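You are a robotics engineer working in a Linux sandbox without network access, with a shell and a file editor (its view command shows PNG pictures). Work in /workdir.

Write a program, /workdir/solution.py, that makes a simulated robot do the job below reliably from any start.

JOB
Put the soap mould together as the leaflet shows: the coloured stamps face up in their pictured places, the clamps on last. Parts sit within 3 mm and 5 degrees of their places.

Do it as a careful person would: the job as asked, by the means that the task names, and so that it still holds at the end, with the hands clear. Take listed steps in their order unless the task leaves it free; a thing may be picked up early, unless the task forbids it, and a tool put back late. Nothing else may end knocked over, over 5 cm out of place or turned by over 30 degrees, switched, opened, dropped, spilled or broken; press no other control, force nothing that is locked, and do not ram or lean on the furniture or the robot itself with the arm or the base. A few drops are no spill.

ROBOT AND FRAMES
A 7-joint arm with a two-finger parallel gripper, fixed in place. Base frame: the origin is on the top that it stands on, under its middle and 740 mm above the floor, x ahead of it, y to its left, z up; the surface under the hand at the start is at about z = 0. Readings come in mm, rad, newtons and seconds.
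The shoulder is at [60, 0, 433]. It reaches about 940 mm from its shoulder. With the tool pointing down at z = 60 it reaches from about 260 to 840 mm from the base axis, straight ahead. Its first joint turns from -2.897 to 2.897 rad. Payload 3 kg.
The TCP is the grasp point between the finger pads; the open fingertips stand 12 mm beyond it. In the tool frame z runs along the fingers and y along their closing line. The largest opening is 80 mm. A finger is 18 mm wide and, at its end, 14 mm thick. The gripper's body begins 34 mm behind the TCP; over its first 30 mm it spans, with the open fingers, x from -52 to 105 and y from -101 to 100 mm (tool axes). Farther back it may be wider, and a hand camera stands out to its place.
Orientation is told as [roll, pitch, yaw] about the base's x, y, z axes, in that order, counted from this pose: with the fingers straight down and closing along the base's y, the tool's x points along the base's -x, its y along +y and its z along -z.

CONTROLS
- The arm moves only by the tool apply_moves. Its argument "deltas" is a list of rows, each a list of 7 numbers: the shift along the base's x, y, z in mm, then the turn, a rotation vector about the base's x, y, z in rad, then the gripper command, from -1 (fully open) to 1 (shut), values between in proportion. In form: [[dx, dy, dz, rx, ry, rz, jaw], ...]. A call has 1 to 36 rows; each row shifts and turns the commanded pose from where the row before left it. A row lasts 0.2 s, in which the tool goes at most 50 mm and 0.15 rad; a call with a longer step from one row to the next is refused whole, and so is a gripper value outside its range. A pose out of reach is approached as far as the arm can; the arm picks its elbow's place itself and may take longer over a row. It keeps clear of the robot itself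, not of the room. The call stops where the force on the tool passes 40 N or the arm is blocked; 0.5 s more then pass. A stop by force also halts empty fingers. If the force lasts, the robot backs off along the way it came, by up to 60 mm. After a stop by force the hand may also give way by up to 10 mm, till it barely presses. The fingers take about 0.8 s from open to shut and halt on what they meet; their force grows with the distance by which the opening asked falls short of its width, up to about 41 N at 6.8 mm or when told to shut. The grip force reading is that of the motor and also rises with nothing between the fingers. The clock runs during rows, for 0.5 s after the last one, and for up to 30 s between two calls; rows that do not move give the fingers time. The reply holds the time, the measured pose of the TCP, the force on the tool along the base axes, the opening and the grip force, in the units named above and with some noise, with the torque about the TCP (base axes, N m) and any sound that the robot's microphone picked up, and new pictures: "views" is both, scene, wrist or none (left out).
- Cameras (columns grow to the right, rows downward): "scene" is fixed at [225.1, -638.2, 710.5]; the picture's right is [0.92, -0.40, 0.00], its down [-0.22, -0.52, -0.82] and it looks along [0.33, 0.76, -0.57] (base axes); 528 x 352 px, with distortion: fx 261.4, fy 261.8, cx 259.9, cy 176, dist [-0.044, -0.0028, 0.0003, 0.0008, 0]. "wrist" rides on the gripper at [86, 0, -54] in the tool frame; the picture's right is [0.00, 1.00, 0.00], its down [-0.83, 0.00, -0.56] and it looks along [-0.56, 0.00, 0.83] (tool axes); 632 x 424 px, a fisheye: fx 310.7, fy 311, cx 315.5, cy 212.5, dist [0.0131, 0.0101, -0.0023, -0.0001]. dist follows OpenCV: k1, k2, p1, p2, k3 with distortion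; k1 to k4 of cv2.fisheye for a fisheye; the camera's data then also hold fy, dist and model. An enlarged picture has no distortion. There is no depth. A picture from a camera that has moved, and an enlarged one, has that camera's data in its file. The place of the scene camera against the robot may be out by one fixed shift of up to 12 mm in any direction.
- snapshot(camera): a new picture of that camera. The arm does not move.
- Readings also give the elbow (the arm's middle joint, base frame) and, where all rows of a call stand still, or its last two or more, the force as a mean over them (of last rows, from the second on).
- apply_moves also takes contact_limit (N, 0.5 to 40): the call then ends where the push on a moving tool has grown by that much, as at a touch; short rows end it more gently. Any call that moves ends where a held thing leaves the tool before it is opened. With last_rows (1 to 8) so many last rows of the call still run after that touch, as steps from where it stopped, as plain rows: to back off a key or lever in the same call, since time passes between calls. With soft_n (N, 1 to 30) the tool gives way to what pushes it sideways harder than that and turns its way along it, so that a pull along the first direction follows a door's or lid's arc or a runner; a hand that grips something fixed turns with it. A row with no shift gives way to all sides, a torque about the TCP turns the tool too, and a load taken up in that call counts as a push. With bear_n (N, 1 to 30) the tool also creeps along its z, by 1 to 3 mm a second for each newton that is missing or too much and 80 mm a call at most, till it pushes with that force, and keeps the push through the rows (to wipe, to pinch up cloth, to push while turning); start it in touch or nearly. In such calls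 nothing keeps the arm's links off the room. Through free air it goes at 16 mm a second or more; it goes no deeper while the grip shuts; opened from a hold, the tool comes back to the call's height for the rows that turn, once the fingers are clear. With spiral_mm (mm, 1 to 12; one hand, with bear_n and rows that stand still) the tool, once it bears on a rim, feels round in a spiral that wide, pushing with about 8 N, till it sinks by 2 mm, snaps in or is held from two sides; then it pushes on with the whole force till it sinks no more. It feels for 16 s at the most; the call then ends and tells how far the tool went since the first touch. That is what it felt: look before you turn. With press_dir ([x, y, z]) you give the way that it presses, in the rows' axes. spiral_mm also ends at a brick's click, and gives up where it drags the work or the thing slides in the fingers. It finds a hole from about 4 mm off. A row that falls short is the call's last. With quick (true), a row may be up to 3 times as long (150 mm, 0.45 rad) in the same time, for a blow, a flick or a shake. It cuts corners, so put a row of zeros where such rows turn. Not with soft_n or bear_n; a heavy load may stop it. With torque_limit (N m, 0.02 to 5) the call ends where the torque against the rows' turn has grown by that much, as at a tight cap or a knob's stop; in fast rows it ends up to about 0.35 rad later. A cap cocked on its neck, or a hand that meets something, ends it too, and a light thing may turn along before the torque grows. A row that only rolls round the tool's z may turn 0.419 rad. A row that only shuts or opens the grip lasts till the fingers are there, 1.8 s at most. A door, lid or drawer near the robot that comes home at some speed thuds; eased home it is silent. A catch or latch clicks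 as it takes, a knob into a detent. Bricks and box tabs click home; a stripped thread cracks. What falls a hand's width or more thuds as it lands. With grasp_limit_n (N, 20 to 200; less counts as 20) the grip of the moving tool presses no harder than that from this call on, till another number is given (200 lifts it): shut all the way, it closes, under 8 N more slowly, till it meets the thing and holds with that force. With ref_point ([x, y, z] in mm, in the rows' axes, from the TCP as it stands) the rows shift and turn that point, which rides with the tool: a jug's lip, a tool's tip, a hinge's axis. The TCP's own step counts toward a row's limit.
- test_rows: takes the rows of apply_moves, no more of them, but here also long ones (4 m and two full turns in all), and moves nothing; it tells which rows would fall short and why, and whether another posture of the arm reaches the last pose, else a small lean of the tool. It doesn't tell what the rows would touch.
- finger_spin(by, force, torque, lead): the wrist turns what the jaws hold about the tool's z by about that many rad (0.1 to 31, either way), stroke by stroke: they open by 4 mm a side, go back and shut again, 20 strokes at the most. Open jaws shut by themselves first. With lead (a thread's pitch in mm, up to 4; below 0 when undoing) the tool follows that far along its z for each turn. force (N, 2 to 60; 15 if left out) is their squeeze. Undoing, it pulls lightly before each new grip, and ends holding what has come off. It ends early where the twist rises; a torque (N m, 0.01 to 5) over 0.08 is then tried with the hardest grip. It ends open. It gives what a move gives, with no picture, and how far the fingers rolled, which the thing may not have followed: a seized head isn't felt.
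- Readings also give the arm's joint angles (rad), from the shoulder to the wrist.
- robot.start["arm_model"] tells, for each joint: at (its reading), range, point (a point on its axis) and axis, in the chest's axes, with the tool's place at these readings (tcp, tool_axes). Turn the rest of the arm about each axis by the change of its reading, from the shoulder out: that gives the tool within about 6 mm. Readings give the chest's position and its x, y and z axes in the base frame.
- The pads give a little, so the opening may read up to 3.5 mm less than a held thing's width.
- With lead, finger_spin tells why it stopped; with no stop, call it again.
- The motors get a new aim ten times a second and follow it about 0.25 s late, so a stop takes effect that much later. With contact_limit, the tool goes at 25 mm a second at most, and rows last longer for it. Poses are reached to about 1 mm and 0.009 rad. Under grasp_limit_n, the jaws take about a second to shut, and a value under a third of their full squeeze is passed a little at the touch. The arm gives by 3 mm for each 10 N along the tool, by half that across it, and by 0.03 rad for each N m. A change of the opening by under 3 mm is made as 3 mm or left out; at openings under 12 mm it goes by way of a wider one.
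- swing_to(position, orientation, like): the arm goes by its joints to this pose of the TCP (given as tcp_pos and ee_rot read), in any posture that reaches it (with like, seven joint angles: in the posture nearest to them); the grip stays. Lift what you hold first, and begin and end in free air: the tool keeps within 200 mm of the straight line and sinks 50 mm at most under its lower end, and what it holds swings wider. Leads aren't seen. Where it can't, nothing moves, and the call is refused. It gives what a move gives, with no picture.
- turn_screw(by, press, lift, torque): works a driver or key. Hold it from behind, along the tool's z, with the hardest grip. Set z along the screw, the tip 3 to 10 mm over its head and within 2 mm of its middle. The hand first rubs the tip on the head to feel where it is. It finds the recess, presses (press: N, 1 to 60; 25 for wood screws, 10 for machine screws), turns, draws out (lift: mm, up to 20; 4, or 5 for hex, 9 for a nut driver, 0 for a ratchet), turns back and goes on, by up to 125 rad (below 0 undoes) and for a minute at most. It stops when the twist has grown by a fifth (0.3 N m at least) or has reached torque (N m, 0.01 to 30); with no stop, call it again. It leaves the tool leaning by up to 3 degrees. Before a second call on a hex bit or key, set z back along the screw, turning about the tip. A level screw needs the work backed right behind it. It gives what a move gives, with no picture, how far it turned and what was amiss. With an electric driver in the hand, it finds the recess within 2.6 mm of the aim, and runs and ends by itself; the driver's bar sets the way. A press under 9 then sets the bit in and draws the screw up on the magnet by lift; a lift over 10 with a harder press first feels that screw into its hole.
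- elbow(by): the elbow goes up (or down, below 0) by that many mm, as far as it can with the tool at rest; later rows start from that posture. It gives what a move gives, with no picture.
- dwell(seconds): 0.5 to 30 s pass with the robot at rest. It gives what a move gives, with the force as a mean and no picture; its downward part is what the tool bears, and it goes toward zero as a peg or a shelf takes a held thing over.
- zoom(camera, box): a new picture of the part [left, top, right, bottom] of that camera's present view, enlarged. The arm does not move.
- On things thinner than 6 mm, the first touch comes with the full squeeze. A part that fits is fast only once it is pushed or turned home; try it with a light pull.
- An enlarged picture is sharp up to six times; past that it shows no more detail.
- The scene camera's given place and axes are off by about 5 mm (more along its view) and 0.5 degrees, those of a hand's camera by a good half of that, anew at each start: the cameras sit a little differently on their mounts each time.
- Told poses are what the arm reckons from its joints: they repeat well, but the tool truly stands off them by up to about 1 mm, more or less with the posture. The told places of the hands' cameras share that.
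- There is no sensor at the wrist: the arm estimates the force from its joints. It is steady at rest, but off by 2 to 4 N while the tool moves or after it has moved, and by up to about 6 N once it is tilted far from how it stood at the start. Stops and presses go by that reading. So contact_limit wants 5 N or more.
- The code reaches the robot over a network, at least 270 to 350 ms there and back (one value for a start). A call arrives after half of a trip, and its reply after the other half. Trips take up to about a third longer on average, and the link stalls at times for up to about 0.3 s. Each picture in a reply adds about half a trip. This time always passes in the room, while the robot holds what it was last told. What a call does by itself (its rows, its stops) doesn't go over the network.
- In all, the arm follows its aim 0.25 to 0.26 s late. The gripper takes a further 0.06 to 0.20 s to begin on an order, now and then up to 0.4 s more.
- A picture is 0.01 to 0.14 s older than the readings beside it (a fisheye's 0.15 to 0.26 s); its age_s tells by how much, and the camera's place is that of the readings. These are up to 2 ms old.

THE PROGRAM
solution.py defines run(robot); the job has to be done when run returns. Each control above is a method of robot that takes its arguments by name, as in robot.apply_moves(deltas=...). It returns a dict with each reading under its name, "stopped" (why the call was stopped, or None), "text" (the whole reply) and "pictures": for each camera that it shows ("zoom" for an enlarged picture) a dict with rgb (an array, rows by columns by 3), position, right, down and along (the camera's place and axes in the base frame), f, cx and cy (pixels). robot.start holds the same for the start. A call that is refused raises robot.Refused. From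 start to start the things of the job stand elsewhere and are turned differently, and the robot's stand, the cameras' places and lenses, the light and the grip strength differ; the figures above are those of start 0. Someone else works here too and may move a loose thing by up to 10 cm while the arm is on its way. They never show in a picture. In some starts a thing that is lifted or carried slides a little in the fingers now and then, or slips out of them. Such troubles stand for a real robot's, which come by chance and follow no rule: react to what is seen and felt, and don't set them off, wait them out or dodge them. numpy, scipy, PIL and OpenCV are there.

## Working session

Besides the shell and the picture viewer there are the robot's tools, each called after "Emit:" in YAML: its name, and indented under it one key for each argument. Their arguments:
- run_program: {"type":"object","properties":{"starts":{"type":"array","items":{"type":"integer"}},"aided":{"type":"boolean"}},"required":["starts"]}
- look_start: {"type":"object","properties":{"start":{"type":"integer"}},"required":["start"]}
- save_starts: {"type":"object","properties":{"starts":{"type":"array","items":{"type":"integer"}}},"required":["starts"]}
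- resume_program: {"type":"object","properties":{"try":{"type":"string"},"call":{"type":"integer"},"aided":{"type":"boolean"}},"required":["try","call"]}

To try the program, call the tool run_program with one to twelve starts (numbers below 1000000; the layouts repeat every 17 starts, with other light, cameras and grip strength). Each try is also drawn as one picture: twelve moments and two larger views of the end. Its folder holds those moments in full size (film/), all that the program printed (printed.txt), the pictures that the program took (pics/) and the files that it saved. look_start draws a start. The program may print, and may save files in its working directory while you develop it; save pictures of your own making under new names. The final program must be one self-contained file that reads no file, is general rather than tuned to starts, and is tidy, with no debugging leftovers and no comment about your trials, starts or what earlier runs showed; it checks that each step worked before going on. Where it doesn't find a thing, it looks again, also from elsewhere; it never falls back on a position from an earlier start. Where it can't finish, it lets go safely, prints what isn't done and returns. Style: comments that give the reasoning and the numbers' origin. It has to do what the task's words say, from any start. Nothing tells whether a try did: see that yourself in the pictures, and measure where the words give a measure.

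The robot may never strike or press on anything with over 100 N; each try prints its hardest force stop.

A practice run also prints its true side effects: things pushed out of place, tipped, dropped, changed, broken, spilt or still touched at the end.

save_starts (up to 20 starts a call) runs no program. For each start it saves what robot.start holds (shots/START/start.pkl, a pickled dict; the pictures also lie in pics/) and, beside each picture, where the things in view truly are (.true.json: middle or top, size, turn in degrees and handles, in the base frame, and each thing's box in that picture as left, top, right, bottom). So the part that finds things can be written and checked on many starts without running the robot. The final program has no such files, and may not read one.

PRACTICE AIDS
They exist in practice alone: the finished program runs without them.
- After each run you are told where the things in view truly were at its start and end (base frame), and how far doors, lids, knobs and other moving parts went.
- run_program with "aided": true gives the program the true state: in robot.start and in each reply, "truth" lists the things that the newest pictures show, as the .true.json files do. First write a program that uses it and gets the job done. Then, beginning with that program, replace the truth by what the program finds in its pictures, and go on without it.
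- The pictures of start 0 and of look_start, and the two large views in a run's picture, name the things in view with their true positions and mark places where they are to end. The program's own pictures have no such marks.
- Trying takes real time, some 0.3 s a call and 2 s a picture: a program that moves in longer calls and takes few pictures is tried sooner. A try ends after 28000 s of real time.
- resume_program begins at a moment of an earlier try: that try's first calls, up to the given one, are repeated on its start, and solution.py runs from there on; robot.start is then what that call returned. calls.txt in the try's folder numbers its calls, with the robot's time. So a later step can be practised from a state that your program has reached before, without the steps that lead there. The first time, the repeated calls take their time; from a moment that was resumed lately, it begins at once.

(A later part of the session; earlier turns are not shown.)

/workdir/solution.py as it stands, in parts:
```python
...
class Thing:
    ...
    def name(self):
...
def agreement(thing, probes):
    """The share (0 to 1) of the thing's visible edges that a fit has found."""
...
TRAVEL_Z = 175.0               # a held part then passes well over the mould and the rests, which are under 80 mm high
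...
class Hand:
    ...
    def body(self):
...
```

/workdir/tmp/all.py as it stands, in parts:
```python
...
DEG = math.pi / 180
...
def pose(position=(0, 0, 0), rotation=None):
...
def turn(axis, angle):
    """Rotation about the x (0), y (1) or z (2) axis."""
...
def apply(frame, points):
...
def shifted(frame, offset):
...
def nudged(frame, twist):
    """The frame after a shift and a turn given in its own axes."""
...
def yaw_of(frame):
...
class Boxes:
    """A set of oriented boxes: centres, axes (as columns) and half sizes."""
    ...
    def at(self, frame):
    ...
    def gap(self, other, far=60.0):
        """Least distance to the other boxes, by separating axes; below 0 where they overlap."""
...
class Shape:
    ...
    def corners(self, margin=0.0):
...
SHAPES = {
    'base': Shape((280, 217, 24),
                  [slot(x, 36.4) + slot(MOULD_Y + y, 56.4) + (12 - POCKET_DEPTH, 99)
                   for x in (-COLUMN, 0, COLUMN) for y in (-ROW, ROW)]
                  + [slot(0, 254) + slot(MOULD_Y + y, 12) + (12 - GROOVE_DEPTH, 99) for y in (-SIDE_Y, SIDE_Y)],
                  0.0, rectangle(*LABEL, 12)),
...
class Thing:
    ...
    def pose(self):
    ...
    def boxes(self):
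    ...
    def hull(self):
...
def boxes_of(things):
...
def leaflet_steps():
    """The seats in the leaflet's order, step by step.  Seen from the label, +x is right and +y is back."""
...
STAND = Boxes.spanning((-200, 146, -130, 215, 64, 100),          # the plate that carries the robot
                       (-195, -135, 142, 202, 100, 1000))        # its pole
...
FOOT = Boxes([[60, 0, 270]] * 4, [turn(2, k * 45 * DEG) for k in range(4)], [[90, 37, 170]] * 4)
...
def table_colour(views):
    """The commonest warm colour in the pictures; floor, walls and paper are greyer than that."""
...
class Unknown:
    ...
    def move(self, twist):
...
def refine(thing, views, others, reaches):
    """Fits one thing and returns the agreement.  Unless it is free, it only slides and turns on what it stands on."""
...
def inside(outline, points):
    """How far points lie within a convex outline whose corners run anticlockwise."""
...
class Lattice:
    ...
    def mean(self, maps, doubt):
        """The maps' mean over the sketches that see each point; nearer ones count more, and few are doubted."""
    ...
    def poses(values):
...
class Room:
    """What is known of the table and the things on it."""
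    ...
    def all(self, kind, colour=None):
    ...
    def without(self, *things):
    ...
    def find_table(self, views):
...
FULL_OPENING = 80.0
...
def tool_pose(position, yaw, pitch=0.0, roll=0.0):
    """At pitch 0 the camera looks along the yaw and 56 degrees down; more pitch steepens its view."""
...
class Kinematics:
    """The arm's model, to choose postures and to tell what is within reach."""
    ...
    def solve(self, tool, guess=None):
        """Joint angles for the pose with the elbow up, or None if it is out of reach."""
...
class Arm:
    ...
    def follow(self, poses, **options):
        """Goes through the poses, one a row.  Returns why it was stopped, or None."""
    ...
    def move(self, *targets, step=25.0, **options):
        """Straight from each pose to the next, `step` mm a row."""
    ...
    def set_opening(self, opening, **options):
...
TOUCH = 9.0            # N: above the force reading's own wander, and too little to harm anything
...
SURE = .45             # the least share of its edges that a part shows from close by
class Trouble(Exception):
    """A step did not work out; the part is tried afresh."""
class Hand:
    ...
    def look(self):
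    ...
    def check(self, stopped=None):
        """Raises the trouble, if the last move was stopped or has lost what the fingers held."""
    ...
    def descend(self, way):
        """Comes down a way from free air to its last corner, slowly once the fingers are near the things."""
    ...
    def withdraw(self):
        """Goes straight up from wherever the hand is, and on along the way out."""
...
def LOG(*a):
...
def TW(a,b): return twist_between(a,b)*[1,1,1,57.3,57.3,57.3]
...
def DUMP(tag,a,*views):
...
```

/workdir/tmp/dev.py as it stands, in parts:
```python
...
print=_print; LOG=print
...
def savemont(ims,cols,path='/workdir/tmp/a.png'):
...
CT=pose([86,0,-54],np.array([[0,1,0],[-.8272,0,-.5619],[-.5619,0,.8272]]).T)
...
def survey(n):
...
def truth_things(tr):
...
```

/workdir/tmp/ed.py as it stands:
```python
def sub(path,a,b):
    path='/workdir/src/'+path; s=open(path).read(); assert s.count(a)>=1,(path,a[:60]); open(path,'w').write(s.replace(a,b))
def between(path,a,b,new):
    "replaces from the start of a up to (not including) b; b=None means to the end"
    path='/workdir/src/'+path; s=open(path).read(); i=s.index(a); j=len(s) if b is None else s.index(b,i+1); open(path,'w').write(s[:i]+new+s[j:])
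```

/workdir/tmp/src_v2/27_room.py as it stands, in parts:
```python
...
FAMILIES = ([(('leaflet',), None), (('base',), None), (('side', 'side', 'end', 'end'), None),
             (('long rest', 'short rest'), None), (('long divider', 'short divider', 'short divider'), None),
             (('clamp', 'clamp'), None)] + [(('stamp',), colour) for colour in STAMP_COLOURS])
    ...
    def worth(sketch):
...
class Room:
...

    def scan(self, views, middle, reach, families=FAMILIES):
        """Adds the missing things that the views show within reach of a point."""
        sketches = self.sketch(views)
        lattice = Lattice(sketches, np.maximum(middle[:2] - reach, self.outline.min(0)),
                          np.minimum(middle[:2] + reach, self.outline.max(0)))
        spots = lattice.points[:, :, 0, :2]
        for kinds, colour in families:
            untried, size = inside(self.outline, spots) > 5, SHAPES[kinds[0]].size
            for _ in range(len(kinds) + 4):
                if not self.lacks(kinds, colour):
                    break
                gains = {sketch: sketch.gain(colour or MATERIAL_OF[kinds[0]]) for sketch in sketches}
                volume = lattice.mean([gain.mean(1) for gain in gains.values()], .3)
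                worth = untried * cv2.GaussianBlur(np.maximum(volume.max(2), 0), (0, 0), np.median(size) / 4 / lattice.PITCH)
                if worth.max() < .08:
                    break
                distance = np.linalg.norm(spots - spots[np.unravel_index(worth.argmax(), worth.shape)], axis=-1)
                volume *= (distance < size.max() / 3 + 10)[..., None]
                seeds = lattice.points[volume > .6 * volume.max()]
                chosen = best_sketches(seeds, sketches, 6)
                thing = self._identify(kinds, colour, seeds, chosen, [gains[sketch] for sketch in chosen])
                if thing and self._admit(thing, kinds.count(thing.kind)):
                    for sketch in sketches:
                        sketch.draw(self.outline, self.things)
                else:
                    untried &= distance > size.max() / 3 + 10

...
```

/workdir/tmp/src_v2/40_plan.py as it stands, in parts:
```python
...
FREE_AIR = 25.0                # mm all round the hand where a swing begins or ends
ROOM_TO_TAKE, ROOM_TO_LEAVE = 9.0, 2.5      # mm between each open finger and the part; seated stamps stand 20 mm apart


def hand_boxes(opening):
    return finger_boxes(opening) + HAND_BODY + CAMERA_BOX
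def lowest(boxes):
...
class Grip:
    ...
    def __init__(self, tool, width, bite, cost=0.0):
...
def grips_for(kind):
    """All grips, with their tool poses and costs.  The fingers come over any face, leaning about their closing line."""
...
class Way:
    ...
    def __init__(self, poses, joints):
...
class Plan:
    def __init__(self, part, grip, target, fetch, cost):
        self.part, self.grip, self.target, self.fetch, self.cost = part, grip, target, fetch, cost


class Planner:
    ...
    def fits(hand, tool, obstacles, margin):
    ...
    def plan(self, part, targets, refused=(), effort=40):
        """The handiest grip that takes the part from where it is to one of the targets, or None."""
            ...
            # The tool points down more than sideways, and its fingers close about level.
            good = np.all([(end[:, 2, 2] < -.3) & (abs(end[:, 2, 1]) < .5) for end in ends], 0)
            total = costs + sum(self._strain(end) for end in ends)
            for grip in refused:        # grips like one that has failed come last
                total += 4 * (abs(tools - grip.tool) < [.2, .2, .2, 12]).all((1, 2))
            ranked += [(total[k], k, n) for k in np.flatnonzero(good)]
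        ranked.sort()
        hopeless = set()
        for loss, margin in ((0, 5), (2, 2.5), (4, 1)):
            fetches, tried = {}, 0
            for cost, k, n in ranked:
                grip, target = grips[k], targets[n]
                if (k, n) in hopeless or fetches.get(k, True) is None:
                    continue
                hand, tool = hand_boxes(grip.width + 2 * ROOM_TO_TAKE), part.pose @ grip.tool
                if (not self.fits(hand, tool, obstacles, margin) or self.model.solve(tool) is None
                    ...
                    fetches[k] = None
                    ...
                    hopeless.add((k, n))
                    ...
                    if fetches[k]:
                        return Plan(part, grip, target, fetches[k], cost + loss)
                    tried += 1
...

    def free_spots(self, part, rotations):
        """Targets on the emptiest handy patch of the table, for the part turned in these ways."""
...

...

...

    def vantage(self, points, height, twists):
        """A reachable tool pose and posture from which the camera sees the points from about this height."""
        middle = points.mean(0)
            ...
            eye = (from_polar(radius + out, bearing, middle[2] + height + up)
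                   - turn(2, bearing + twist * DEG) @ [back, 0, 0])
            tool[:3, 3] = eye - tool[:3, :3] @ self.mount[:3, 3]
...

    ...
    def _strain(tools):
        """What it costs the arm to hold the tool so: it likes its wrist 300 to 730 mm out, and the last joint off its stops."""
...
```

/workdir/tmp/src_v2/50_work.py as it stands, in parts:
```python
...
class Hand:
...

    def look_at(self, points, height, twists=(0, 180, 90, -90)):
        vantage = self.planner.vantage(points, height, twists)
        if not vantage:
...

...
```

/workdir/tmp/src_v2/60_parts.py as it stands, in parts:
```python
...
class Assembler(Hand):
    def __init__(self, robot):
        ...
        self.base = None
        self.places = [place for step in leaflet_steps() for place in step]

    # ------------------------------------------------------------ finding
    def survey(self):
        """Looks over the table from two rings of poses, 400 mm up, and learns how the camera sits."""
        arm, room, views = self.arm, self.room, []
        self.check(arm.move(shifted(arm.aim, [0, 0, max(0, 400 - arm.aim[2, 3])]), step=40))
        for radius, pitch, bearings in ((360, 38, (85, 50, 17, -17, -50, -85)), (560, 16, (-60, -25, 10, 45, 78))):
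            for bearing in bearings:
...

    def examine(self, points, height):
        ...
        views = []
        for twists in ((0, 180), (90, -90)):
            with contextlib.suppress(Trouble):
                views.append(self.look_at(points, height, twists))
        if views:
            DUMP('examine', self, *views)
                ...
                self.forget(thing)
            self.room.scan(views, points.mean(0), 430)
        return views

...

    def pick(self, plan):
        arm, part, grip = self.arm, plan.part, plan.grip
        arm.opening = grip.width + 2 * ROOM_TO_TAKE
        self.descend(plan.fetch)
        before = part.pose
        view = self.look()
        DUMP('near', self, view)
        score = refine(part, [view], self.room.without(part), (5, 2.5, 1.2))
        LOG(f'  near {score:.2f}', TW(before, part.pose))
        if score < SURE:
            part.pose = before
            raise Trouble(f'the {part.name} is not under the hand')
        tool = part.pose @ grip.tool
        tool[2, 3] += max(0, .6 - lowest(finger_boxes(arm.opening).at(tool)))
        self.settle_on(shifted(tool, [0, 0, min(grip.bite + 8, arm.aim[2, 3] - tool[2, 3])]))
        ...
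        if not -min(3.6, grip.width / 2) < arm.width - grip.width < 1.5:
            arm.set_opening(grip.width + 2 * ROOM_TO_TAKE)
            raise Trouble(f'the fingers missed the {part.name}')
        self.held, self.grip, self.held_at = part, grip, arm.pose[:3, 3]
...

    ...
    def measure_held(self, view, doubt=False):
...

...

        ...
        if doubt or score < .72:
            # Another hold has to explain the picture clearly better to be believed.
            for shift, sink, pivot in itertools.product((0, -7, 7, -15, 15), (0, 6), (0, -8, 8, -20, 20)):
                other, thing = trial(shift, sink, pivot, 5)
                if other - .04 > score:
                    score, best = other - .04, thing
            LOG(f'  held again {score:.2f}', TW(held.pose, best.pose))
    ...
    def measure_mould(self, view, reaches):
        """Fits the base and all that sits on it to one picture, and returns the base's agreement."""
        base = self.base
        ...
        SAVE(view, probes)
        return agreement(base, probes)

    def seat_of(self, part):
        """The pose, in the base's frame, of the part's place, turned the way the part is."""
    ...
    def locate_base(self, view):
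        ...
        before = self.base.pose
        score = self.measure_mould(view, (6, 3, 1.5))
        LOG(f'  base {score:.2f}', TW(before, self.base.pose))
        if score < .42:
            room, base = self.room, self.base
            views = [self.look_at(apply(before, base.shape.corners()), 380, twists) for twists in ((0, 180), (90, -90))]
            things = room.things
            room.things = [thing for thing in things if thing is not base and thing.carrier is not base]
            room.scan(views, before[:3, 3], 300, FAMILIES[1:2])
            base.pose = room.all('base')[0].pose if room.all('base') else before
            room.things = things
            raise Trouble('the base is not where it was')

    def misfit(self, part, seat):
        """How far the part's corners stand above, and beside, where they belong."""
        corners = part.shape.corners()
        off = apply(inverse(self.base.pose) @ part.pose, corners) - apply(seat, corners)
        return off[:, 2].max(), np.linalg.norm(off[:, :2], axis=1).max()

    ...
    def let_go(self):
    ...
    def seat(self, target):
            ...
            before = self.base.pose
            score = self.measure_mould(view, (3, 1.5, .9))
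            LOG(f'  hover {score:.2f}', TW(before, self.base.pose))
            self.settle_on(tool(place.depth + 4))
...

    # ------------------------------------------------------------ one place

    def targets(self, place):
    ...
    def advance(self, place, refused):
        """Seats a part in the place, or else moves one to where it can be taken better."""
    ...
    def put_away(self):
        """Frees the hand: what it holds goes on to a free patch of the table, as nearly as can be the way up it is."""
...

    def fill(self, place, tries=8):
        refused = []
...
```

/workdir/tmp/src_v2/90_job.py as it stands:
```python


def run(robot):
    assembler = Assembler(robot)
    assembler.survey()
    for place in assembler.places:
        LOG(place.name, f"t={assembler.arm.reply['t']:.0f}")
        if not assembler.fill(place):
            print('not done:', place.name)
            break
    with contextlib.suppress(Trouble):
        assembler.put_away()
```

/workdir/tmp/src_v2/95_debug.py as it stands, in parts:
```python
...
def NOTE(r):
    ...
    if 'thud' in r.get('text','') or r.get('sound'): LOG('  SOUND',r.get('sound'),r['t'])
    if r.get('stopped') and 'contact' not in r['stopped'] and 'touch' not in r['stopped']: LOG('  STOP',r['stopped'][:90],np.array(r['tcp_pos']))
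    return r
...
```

```bash
cd /workdir && cat > tmp/e1.py <<'EOF'
exec(open('/workdir/tmp/ed.py').read())
sub('27_room.py','''    def scan(self, views, middle, reach, families=FAMILIES):
        """Adds the missing things that the views show within reach of a point."""''','''    def scan(self, views, middle, reach, families=FAMILIES, focus=np.inf):
        """Adds the missing things that the views show within reach of a point; those within the focus come first."""''')
sub('27_room.py','''        spots = lattice.points[:, :, 0, :2]
        for kinds''','''        spots = lattice.points[:, :, 0, :2]
        nearness = 1 / (1 + ((spots - middle[:2]) ** 2).sum(-1) / focus ** 2)
        for kinds''')
sub('27_room.py','''                if worth.max() < .08:
                    break
''','''                worth *= (worth > .08) * nearness
                if not worth.any():
                    break
''')
sub('60_parts.py','self.room.scan(views, points.mean(0), 430)','self.room.scan(views, points.mean(0), 430, focus=90)')
sub('60_parts.py','''        for twists in ((0, 180), (90, -90)):
            with contextlib.suppress(Trouble):
                views.append(self.look_at(points, height, twists))
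''','''        for twists, aside in (((0, 180), 0), ((90, -90), 70)):
            with contextlib.suppress(Trouble):
                views.append(self.look_at(points, height, twists, aside))
''')
sub('50_work.py','''    def look_at(self, points, height, twists=(0, 180, 90, -90)):
        vantage = self.planner.vantage(points, height, twists)''','''    def look_at(self, points, height, twists=(0, 180, 90, -90), aside=0):
        vantage = self.planner.vantage(points, height, twists, aside)''')
sub('40_plan.py','''    def vantage(self, points, height, twists):
        """A reachable tool pose and posture from which the camera sees the points from about this height."""''','''    def vantage(self, points, height, twists, aside):
        """A reachable tool pose and posture from which the camera sees the points from about so far up and aside."""''')
sub('40_plan.py','- turn(2, bearing + twist * DEG) @ [back, 0, 0])','- turn(2, bearing + twist * DEG) @ [aside + back, 0, 0])')
sub('60_parts.py','''                if other - .04 > score:
''','''                if other - .04 > score and lowest(thing.hull) > -3 and thing.boxes.gap(boxes_of(others), 0) > -3:
''')
sub('60_parts.py','# Another hold has to explain the picture clearly better to be believed.','# Another hold has to be possible, and to explain the picture clearly better, to be believed.')
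sub('95_debug.py',"'contact' not in r['stopped'] and 'touch' not in r['stopped']","'as much as was asked' not in r['stopped']")
EOF
python3 tmp/e1.py; sed -i 's/,430)/,430,focus=90)/' tmp/t8.py; python3 tmp/t8.py 023_start111 78 734 254 3; python3 tmp/t8.py 023_start111 80 734 254 2; cat tmp/pl.py; sed -n 60,120p tmp/dev.py
```

```text
0 dropped [] new [('long divider', array([733., 255.,  31.]), 0.66)]
1 dropped [] new [('long divider', array([733., 255.,  31.]), 0.66)]
2 dropped [] new [('long divider', array([733., 255.,  31.]), 0.66)]
0 dropped [] new [('long divider', array([733., 255.,  30.]), 0.68)]
1 dropped [] new [('long divider', array([733., 255.,  30.]), 0.68)]
# plans every pick of a layout from the truth: prints direct cost, or how it would be moved first
exec(open('/workdir/tmp/dev.py').read())
for n in map(int,sys.argv[1:]):
    vs,tr,st=survey(n); vs[0].camera.table=table_colour(vs); R=Room(); R.find_table(vs); R.things=truth_things(tr)
    P=Planner(Kinematics(st),R,CT); base=R.all('base')[0]; out=[]; t0=time.time()
    for place in [p for s in leaflet_steps() for p in s]:
        T=[Target(base.pose@s,place) for s in place.poses]; parts=R.loose(place.kind,place.colour)
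        if not parts: out.append(place.name+' ABSENT'); continue
        plans=[P.plan(p,T) for p in parts]; k=int(np.argmin([p.cost if p else 99 for p in plans])); part,plan=parts[k],plans[k]
        if not plan:
            q=P.plan(part,P.free_spots(part,UPRIGHT)); e=q or P.plan(part,P.free_spots(part,ON_END))
            out.append(f'{place.name} '+(f'via table {q.cost:.0f}' if q else f'via end {e.cost:.0f}' if e else 'NOPICK'))
            part.pose=P.free_spots(part,UPRIGHT)[0].pose
            if not any(setattr(part,'pose',s.pose) or P.plan(part,T) for s in P.free_spots(part,UPRIGHT)): out[-1]+=' NOSEAT'
        elif plan.grip.cost>(4.5 if place.kind=='stamp' else 3.5): out.append(f'{place.name} {plan.grip.cost:.0f}')
        part.pose=(plan.target.pose if plan else T[0].pose); part.ride(base)
    print(n%17,f'{time.time()-t0:.0f}s',out,flush=True)
    print()
    return x[:N].reshape(-1,6)
def survey(n):
    out,tr,st=pickle.load(open(sorted(glob.glob(f'/workdir/runs/*_start{n}/survey.pkl'))[0],'rb'))
    cam=Camera(); vs=[]
    for o in out:
        v=View(o,cam); v.screen=(finger_boxes(80).grown(3)+HAND_BODY).at(v.told@inverse(CT)); vs.append(v)
    return vs,tr,st
def survey2(n):
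    out,tr,st=pickle.load(open(sorted(glob.glob(f'/workdir/runs/*_start{n}/survey2.pkl'))[-1],'rb'))
    cam=Camera(); vs=[]
    for o in out:
        v=View(o,cam); v.screen=(finger_boxes(80).grown(3)+HAND_BODY).at(v.told@inverse(CT)); vs.append(v)
    return vs,tr,st
def tri(obs):
    from scipy.optimize import least_squares
    r=least_squares(lambda p:np.concatenate([v.project(p)-np.array(q) for v,q in obs]),[200,0,50]); return r.x,abs(r.fun).max()
def truth_things(tr):
    out=[]
    for t in tr:
        nm=t['name']; T=pose(t['centre'],turn(2,t['yaw']*DEG)); col=None
        if 'stamp' in nm: k='stamp'; col=nm.split()[0]; T[2,3]=5.5; T=T@pose((0,0,0),turn(2,90*DEG))
        elif 'base' in nm: k='base'
        elif 'rest' in nm: k='long rest' if t['size'][1]>200 else 'short rest'
        elif 'leaflet' in nm:
            if 'leaflet' not in SHAPES: continue
            k='leaflet'; T=pose(t['centre'][:2]+[0],T[:3,:3])@pose((0,-96.5,0))@LEAFLET_LEAN
        elif nm in('long divider','short divider'): k=nm
        else: k=nm.split()[-1]
        if k not in SHAPES: continue
        if t.get('tilt',0)>45 and k!='stamp': T=T@pose((0,0,0),turn(0,90*DEG))
        if not any(o.kind==k and np.linalg.norm(o.pose[:3,3]-T[:3,3])<8 for o in out): out.append(Thing(k,T,col))
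    return out
def restore(path):
    import types
    s=pickle.load(open(path if path.endswith('.pkl') else path+'.pkl','rb')); a=Assembler.__new__(Assembler)
    a.camera=Camera(); a.camera.offset=s['offset']; a.camera.table=s['table']; a.room=Room(); a.room.outline=s['outline']; a.room.walls=Boxes(**s['walls'])
    a.arm=types.SimpleNamespace(pose=s['pose'],aim=s['pose'],width=s['width'],joints=s['joints'],model=Kinematics(s['start']))
    a.planner=Planner(a.arm.model,a.room,s['mount']); a.places=[p for st in leaflet_steps() for p in st]; a.held=None; a.way=None; a.lost={}; a.tag=s['tag']
    T=a.room.things=[Thing(k,p,c) for k,c,p,_ in s['things']]; a.base=(a.room.all('base') or [None])[0]
    for t,(_,_,_,c) in zip(T,s['things']):
        if c: t.ride(a.base if c=='base' else a.arm)
        if c=='arm': a.held=t
    for p,i in zip(a.places,s['places']): p.part=T[i] if i>=0 else None
    a.grip=None
    if s['grip']: a.grip=Grip.__new__(Grip); vars(a.grip).update(s['grip'])
    return a,[View({**l,'rgb':cv2.imdecode(l['rgb'],1)},a.camera,Boxes(**b)) for l,b in s['views']]
SAVE=DUMP=TRUE=lambda *a,**k:None
```

```bash
cd /workdir && cat > tmp/top.py <<'EOF'
# top.py N.. : top views from the truth
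exec(open('/workdir/tmp/dev.py').read())
COL={'pink':(255,120,180),'orange':(255,140,0),'yellow':(220,200,0),'green':(0,170,0),'purple':(140,0,200),'blue':(0,80,255),'wood':(170,100,40),'dark':(60,30,10),'white':(150,150,150),'rest':(200,170,120)}
def topview(things,x0=-50,y0=-380,k=1.0,S=760,extra=()):
    im=np.full((S,S,3),255,np.uint8)
    def box(b,c,th):
        for i in range(len(b)):
            P=b.centre[i]+(np.array(list(itertools.product((-1,1),repeat=3)))*b.half[i])@b.axes[i].T
            q=np.c_[(P[:,0]-x0)*k,S-(P[:,1]-y0)*k]; cv2.polylines(im,[cv2.convexHull((q*8).astype(np.int32))],True,c,th,cv2.LINE_AA,3)
    box(STAND,(0,0,0),2); box(FOOT[:1],(0,0,0),1)
    for t in things: box(t.hull,COL[t.material],2 if t.kind=='stamp' else 1)
    for b,c in extra: box(b,c,1)
    return im
if __name__=='__main__' and sys.argv[0].endswith('top.py'):
    ims=[]
    for n in map(int,sys.argv[1:]):
        vs,tr,st=survey(n); im=topview(truth_things(tr),50,-420,.85,720); cv2.putText(im,str(n%17),(600,30),0,1,(0,0,0),2); ims.append(im)
    savemont(ims,2)
EOF
python3 tmp/top.py 20 21 24 28
```

```text
(no output)
```

View /workdir/tmp/a.png

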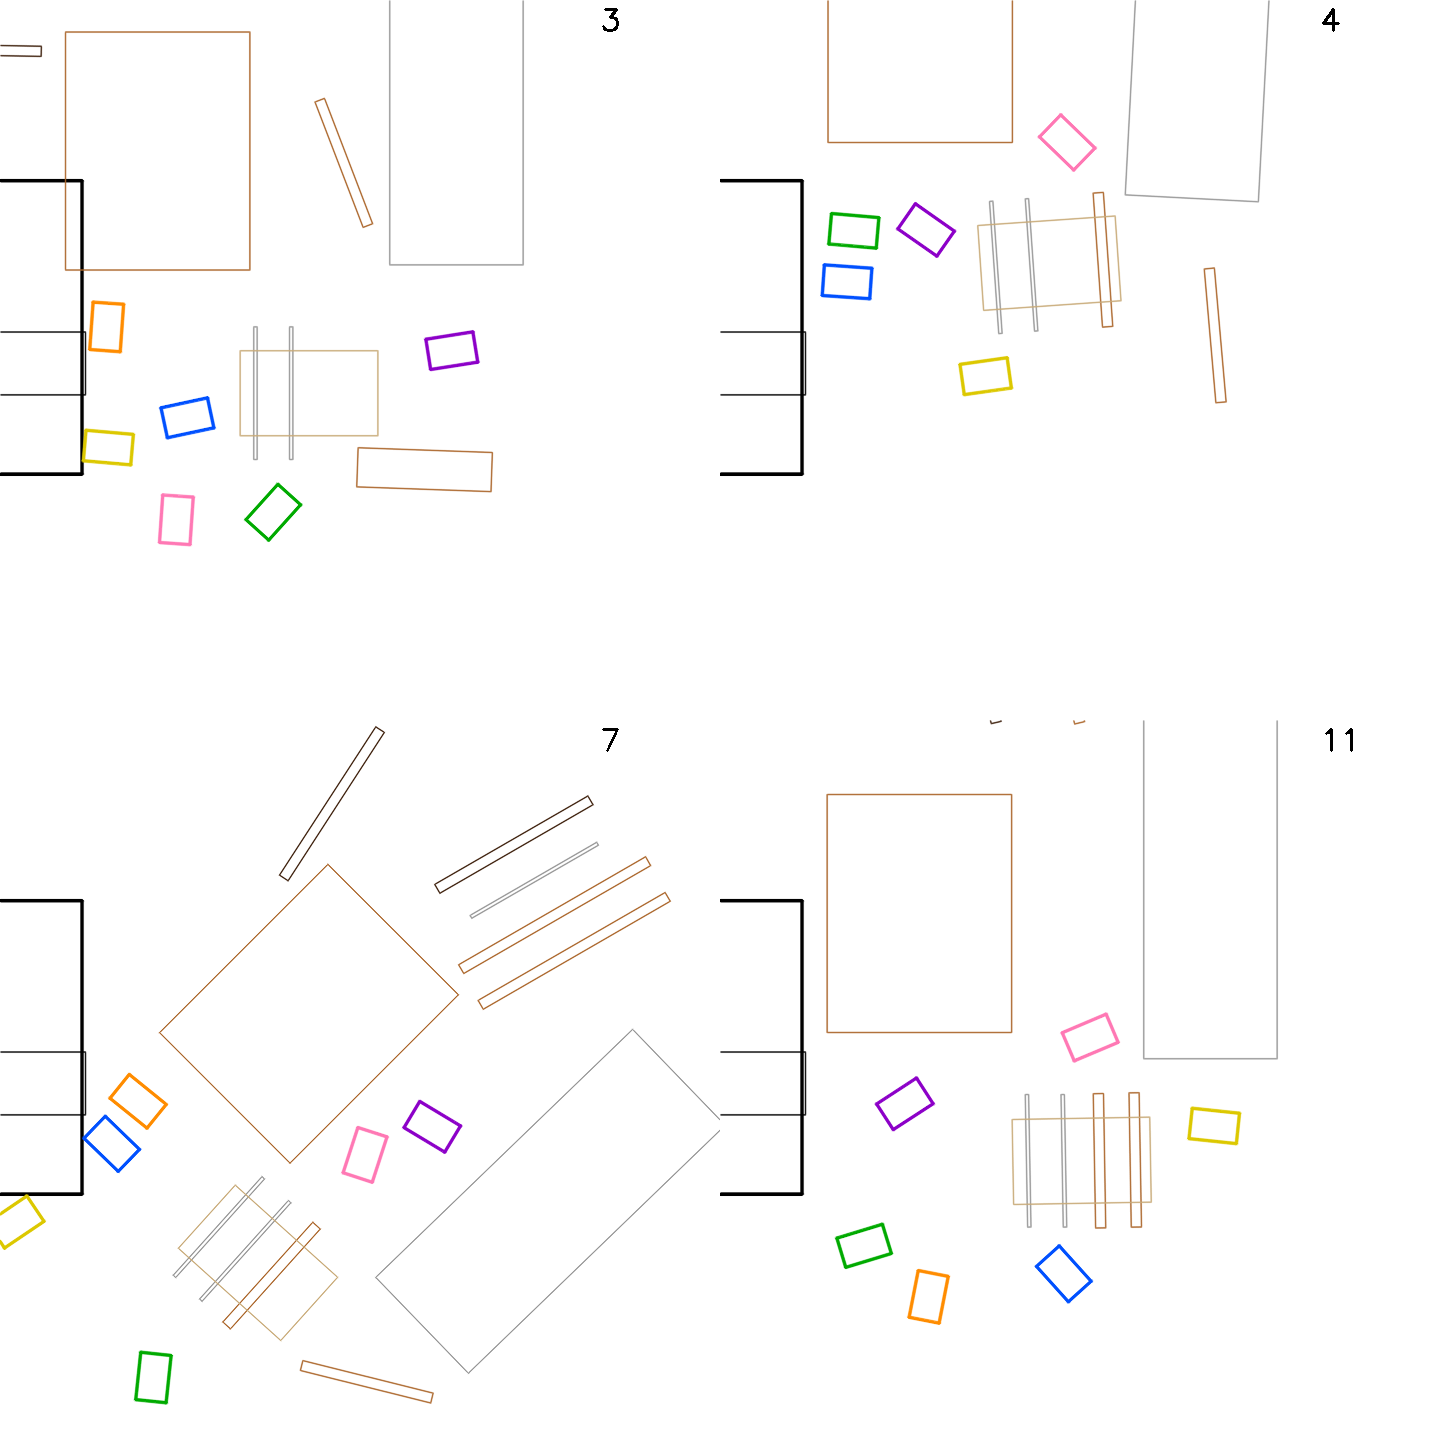

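```bash
cd /workdir && cat > tmp/g1.py <<'EOF'
exec(open('/workdir/tmp/dev.py').read())
places=[p for s in leaflet_steps() for p in s]
for n in range(17,34):
    vs,tr,st=survey(n); T=truth_things(tr); base=[t for t in T if t.kind=='base'][0]
    g={}
    for p in places:
        h=SHAPES[p.kind].hull.at(shifted(base.pose@p.poses[0],[0,0,40]))
        g[p.kind]=min(g.get(p.kind,999),h.gap(STAND,200))
    print(n%17,base.pose[:2,3],round(yaw_of(base.pose)/DEG),{k:round(float(v)) for k,v in g.items() if k in('side','clamp')}, 'leaflet',round(float(base.hull.gap(boxes_of(t for t in T if t.kind=='leaflet'),300))))
EOF
python3 tmp/g1.py
```

```text
0 [285. 200.] -90 {'side': 56, 'clamp': 38} leaflet 163
1 [285. 400.] -90 {'side': 58, 'clamp': 70} leaflet 150
2 [449.  46.] -135 {'side': 155, 'clamp': 151} leaflet 139
3 [235. 250.] -90 {'side': 6, 'clamp': -12} leaflet 165
4 [285. 400.] -90 {'side': 58, 'clamp': 70} leaflet 136
5 [413.  11.] -135 {'side': 119, 'clamp': 115} leaflet 152
6 [235. 350.] -90 {'side': 8, 'clamp': 20} leaflet 163
7 [413.  82.] -135 {'side': 119, 'clamp': 115} leaflet 167
8 [343. -60.] -135 {'side': 49, 'clamp': 45} leaflet 149
9 [449. 117.] -135 {'side': 155, 'clamp': 151} leaflet 166
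10 [285. 100.] -90 {'side': 56, 'clamp': 38} leaflet 163
11 [284. 200.] -90 {'side': 56, 'clamp': 38} leaflet 156
12 [484.  82.] -135 {'side': 190, 'clamp': 186} leaflet 141
13 [ 550. -135.] 180 {'side': 200, 'clamp': 200} leaflet 153
14 [285. 200.] -90 {'side': 56, 'clamp': 38} leaflet 135
15 [285. 200.] -90 {'side': 56, 'clamp': 38} leaflet 157
16 [284. 300.] -90 {'side': 56, 'clamp': 38} leaflet 173
```

```bash
cd /workdir && cat > tmp/e2.py <<'EOF'
exec(open('/workdir/tmp/ed.py').read())
sub('40_plan.py','''ROOM_TO_TAKE, ROOM_TO_LEAVE = 9.0, 2.5      # mm between each open finger and the part; seated stamps stand 20 mm apart
''','''ROOM_TO_TAKE, ROOM_TO_LEAVE = 9.0, 2.5      # mm between each open finger and the part; seated stamps stand 20 mm apart
# Where it is cramped, the hand makes do with less: (what that costs, mm round the hand, mm beside the part).
CLEARANCES = ((0, 5, ROOM_TO_TAKE), (1.5, 3, 6), (4, 1, 4))
''')
sub('40_plan.py','''    def __init__(self, part, grip, target, fetch, cost):
        self.part, self.grip, self.target, self.fetch, self.cost = part, grip, target, fetch, cost
''','''    def __init__(self, part, grip, opening, target, fetch, cost):
        self.part, self.grip, self.opening, self.target, self.fetch, self.cost = part, grip, opening, target, fetch, cost
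''')
sub('40_plan.py','for loss, margin in ((0, 5), (2, 2.5), (4, 1)):','for loss, margin, beside in CLEARANCES:')
sub('40_plan.py','hand, tool = hand_boxes(grip.width + 2 * ROOM_TO_TAKE), part.pose @ grip.tool','hand, tool = hand_boxes(grip.width + 2 * beside), part.pose @ grip.tool')
sub('40_plan.py','return Plan(part, grip, target, fetches[k], cost + loss)','return Plan(part, grip, grip.width + 2 * beside, target, fetches[k], cost + loss)')
sub('40_plan.py','''    def free_spots(self, part, rotations):''','''    def slides(self, thing, lengths):
        """The level shifts, of these lengths, by which the thing can slide without meeting anything."""
        obstacles = self.obstacles(thing)
        least = min(thing.hull.gap(obstacles, 5), 4) - .5
        for bearing in np.arange(0, 360, 20) * DEG:
            for length in range(5, max(lengths) + 1, 5):
                shift = turn(2, bearing) @ [length, 0, 0]
                moved = thing.hull.at(pose(shift))
                if moved.gap(obstacles, 5) < least or inside(self.room.outline, moved.centre[0]) < 60:
                    break
                if length in lengths:
                    yield shift

    def grip_cost(self, part, frame):
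        """What the handiest grip that has ample room would cost, were the part to lie so."""
        grips, tools, costs = grips_for(part.kind)
        tools, obstacles = frame @ tools, self.obstacles(part)
        total = np.where((tools[:, 2, 2] < -.3) & (abs(tools[:, 2, 1]) < .5), costs + self._strain(tools), np.inf)
        for k in np.argsort(total)[:60]:
            hand = hand_boxes(grips[k].width + 2 * ROOM_TO_TAKE)
            if self.fits(hand, tools[k], obstacles, 10) and self.model.solve(tools[k]) is not None:
                return total[k]
        return 30 - part.shape.hull.at(shifted(frame, [0, 0, 30])).gap(obstacles, 100) / 10

    def touch(self, thing, shift):
        """Where the shut fingertips can bear on the thing's top to draw it by the shift: the ways in and out, or None."""
        hand, obstacles, up = hand_boxes(0), self.obstacles(thing), abs(thing.pose[2, :3]).argmax()
        tools, costs = [], []
        for spot, yaw, lean in itertools.product(itertools.product((0, -.2, .2, -.4, .4), repeat=2),
                                                 np.arange(0, 360, 15) * DEG, np.array([0, 15, -15, 30, -30, 45, -45, 55, -55]) * DEG):
            offset = thing.pose[:3, :3] @ (np.insert(spot, up, np.sign(thing.pose[2, up]) / 2) * thing.shape.size)
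            tool = tool_pose(thing.pose[:3, 3] + offset, yaw, lean)
            tools.append(nudged(tool, [9 * np.sign(round(tool[2, 0], 3)), 0, -12, 0, 0, 0]))      # the pads' lowest edge
            costs.append(8 * math.hypot(*spot) + (lean / (30 * DEG)) ** 2)
        for k in np.argsort(costs + self._strain(np.array(tools))):
            if all(self.fits(hand, shifted(tools[k], part * shift), obstacles, 4) for part in np.linspace(0, 1, 6)):
                above = shifted(tools[k], [0, 0, 6])
                way_in = self.way_out(above, hand, Boxes(), 12, obstacles + thing.hull, 3)
                way_out = way_in and self.way_out(shifted(above, shift), hand, Boxes(), 12, obstacles, 3)
                if way_out:
                    return way_in, way_out
        return None

    def free_spots(self, part, rotations):''')
sub('60_parts.py','''        arm.opening = grip.width + 2 * ROOM_TO_TAKE
        self.descend(plan.fetch)
        before = part.pose
        view = self.look()
        DUMP('near', self, view)
        score = refine(part, [view], self.room.without(part), (5, 2.5, 1.2))
        LOG(f'  near {score:.2f}', TW(before, part.pose))
        if score < SURE:
            part.pose = before
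            raise Trouble(f'the {part.name} is not under the hand')
        tool = part.pose @ grip.tool
''','''        self.approach(part, plan.fetch, plan.opening)
        tool = part.pose @ grip.tool
''')
sub('60_parts.py','''            arm.set_opening(grip.width + 2 * ROOM_TO_TAKE)
''','''            arm.set_opening(plan.opening)
''')
sub('60_parts.py','''    def pick(self, plan):''','''    def approach(self, part, way, opening):
        """Brings the hand close over the part, and makes sure that it is still there."""
        self.arm.opening = opening
        self.descend(way)
        before = part.pose
        view = self.look()
        DUMP('near', self, view)
        score = refine(part, [view], self.room.without(part), (5, 2.5, 1.2))
        LOG(f'  near {score:.2f}', TW(before, part.pose))
        if score < SURE:
            part.pose = before
            raise Trouble(f'the {part.name} is not under the hand')

    def drag(self, thing, shifts, force):
        """Draws a thing along the table under the shut fingertips, by the first of the shifts that the hand has room for."""
        arm = self.arm
        shift, ways = next(((shift, ways) for shift in shifts[:5] if (ways := self.planner.touch(thing, shift))), (None, None))
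        if not ways:
            raise Trouble(f'the {thing.name} cannot be reached')
        LOG('  drag', shift, ways[0].poses[0][:3, 3], ways[0].poses[0][:3, 2])
        arm.set_opening(FULL_OPENING / 2)          # shut fingers would hide it
        self.approach(thing, ways[0], 0)
        self.check(arm.move(ways[0].poses[0], step=8))
        arm.move(shifted(arm.aim, [0, 0, -10]), step=1.5, contact_limit=TOUCH)
        start = arm.pose[:3, 3]
        LOG('  touched', start, arm.force, arm.reply['stopped'])
        stopped = arm.follow([arm.aim] * 6 + between(arm.aim, shifted(arm.aim, shift), 4), bear_n=force, press_dir=[0, 0, -1])
        LOG('  dragged', arm.pose[:3, 3], arm.force, stopped, arm.reply['text'][-300:])
        arm.aim = arm.pose
        thing.pose = shifted(thing.pose, (arm.pose[:3, 3] - start) * [1, 1, 0])
        self.way = ways[not stopped]
        self.withdraw()

    def make_room(self):
        """Slides the base out if the mould would meet the robot's plate, by less than the 50 mm that count as out of place."""
        def gap(frame):
            return min(SHAPES[place.kind].hull.at(shifted(frame @ place.poses[0], [0, 0, 30])).gap(STAND) for place in self.places)

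        base, home = self.base, self.base.pose
        for _ in range(3):
            if gap(base.pose) > 3:
                return
            with contextlib.suppress(Trouble):
                shifts = [shift for shift in self.planner.slides(base, range(10, 41, 10))
                          if np.linalg.norm(base.pose[:3, 3] + shift - home[:3, 3]) < 42]
                self.drag(base, sorted(shifts, key=lambda shift: -gap(shifted(base.pose, shift))), 20)
            self.find_base()

    def pick(self, plan):''')
sub('60_parts.py','''        if score < .42:
            room, base = self.room, self.base
            views = [self.look_at(apply(before, base.shape.corners()), 380, twists) for twists in ((0, 180), (90, -90))]
            things = room.things
            room.things = [thing for thing in things if thing is not base and thing.carrier is not base]
            room.scan(views, before[:3, 3], 300, FAMILIES[1:2])
            base.pose = room.all('base')[0].pose if room.all('base') else before
            room.things = things
            raise Trouble('the base is not where it was')
''','''        if score < .42:
            self.base.pose = before
            self.find_base()
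            raise Trouble('the base is not where it was')

    def find_base(self):
        room, base = self.room, self.base
        views = [self.look_at(apply(base.pose, base.shape.corners()), 380, twists) for twists in ((0, 180), (90, -90))]
        things = room.things
        room.things = [thing for thing in things if thing is not base and thing.carrier is not base]
        room.scan(views, base.pose[:3, 3], 300, FAMILIES[1:2])
        LOG('  found base', room.all('base') and TW(base.pose, room.all('base')[0].pose))
        base.pose = (room.all('base') + [base])[0].pose
        room.things = things
''')
sub('60_parts.py','''        if not plan:
            raise Trouble(f'there is no way to take the {part.name}')
''','''        if not plan:
            shifts = sorted(planner.slides(part, (30, 60, 90, 130)),
                            key=lambda shift: planner.grip_cost(part, shifted(part.pose, shift)) + np.linalg.norm(shift) / 40)
            return self.drag(part, shifts, 8)
''')
EOF
python3 tmp/e2.py; cat > tmp/dr.py <<'EOF'
# drag plans from the truth for every stamp: dr.py N colour
exec(open('/workdir/tmp/top.py').read())
ims=[]
for n,c in zip(sys.argv[1::2],sys.argv[2::2]):
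    vs,tr,st=survey(int(n)); vs[0].camera.table=table_colour(vs); R=Room(); R.find_table(vs); R.things=truth_things(tr)
    P=Planner(Kinematics(st),R,CT); part=R.all('stamp',c)[0]; t0=time.time()
    sh=sorted(P.slides(part,(30,60,90,130)),key=lambda s:P.grip_cost(part,shifted(part.pose,s))+np.linalg.norm(s)/40); t1=time.time()
    w=P.touch(part,sh[0]); print(n,c,len(sh),sh[0],P.grip_cost(part,shifted(part.pose,sh[0])),w and (w[0].poses[0][:3,3]-part.pose[:3,3],w[0].poses[0][:3,2]),f'{t1-t0:.1f} {time.time()-t1:.1f}')
EOF
python3 tmp/dr.py 21 green 24 orange 28 yellow 22 blue 33 orange 20 yellow; python3 tmp/pl.py 21 24 28
```

```text
21 green 24 [15.   25.98  0.  ] 3.2209221376422748 (array([-1.79,  0.  , 20.89]), array([-0.5 ,  0.  , -0.87])) 0.3 0.2
24 orange 30 [ 45.96 -38.57   0.  ] 3.6341131678080374 (array([ 1.84, -1.06, 20.85]), array([-0.61,  0.35, -0.71])) 0.2 0.2
28 yellow 38 [30.  0.  0.] 3.0666666666666664 (array([11.14, -1.17, 23.5 ]), array([ 0.,  0., -1.])) 0.4 0.2
22 blue 39 [ 30.   -51.96   0.  ] 3.2209221376422748 (array([-1.27,  1.27, 20.89]), array([-0.35,  0.35, -0.87])) 0.2 0.2
33 orange 59 [60.  0.  0.] 4.241923788646684 (array([13.15,  1.94, 26.35]), array([-0.71,  0.  , -0.71])) 0.4 0.2
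20 yellow 53 [ 15.63 -88.63   0.  ] 3.4590860215782695 (array([-1.79,  0.  , 20.89]), array([-0.5 ,  0.  , -0.87])) 0.3 0.2
4 2s ['blue stamp 5']
7 1s ['orange stamp 5', 'yellow stamp 7', 'blue stamp 8']
11 2s ['pink stamp 6', 'yellow stamp NOPICK', 'blue stamp 6']
```

```bash
cd /workdir && cat > tmp/e3.py <<'EOF'
exec(open('/workdir/tmp/ed.py').read())
sub('60_parts.py','''        arm.set_opening(FULL_OPENING / 2)          # shut fingers would hide it
''','')
sub('60_parts.py','''        """Fits the base and all that sits on it to one picture, and returns the base's agreement."""''','''        """Fits the base and all that sits on it to one picture, and returns each one's agreement."""''')
sub('60_parts.py','''        return agreement(base, probes)

    def seat_of''','''        return {thing: agreement(thing, probes) for thing in [base] + seated}

    def seat_of''')
sub('60_parts.py','score = self.measure_mould(view, (6, 3, 1.5))','score = self.measure_mould(view, (6, 3, 1.5))[self.base]')
sub('60_parts.py','''            score = self.measure_mould(view, (3, 1.5, .9))
''','''            score = self.measure_mould(view, (3, 1.5, .9))[self.base]
''')
sub('60_parts.py','''        self.places = [place for step in leaflet_steps() for place in step]
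''','''        self.steps = leaflet_steps()
        self.places = [place for step in self.steps for place in step]
''')
sub('60_parts.py','''    # ------------------------------------------------------------ one place
''','''    def audit(self):
        """Looks into the mould from two sides.  A place whose part neither picture bears out counts as empty again."""
        filled, scores = [place for place in self.places if place.part], []
        for twists in ((0, 180), (90, -90)):
            view = self.look_at(apply(self.base.pose, .75 * self.base.shape.corners() + [0, 0, 20]), 240, twists)
            DUMP('audit', self, view)
            scores.append(self.measure_mould(view, (4, 2, 1)))
        LOG('  audit', *[f'{p.name[:6]} {scores[0][p.part]:.2f}/{scores[1][p.part]:.2f}' for p in filled])

    # ------------------------------------------------------------ one place
''')
between('60_parts.py','    def fill(self',None,'''    def release(self):
        """Ends with the hand empty and clear of everything."""
        for _ in range(3):
            with self.attempt('freeing the hand'):
                return self.put_away()
        # What cannot be put away is set down where it is.
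        arm = self.arm
        if self.held:
            arm.move(shifted(arm.aim, [0, 0, -lowest(self.body().at(arm.pose))]), step=2.5, contact_limit=TOUCH)
            self.let_go()
        arm.move(shifted(arm.aim, [0, 0, max(0, TRAVEL_Z - arm.aim[2, 3])]), step=9, contact_limit=2 * TOUCH)

    @contextlib.contextmanager
    def attempt(self, what):
        try:
            yield
        except (Trouble, self.robot.Refused) as trouble:
            print(f'{what}: {trouble}')

    def fill(self, place, tries=12):
        refused = []
        for _ in range(tries):
            if not place.part:
                with self.attempt(place.name):
                    self.put_away()
                    self.advance(place, refused)
        return place.part

    def assemble(self):
        """Works through the leaflet.  After each step the whole mould is looked over, and what is amiss is done again."""
        for _ in range(3):
            with self.attempt('survey'):
                self.survey()
                self.make_room()
                break
        else:
            return
        for step in self.steps:
            for _ in range(3):
                due = self.places[:self.places.index(step[-1]) + 1]
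                for place in due:
                    place.part or LOG(place.name, f"t={self.arm.reply['t']:.0f}")
                    if not self.fill(place):
                        return
                with self.attempt('looking the mould over'):
                    self.audit()
                if all(place.part for place in due):
                    break
            else:
                return
''')
open('/workdir/src/90_job.py','w').write('''

def run(robot):
    assembler = Assembler(robot)
    try:
        assembler.assemble()
    finally:
        assembler.release()
    missing = [place.name for place in assembler.places if not place.part]
    print('Not done: ' + ', '.join(missing) if missing else 'The mould is together.')
''')
sub('60_parts.py','''        arm, room, views = self.arm, self.room, []
''','''        arm, room, views = self.arm, self.room, []
        room.things = []
''')
EOF
python3 tmp/e3.py && ./build.sh && python3 -c "import ast;ast.parse(open('solution.py').read())"
```

```text
(no output)
```

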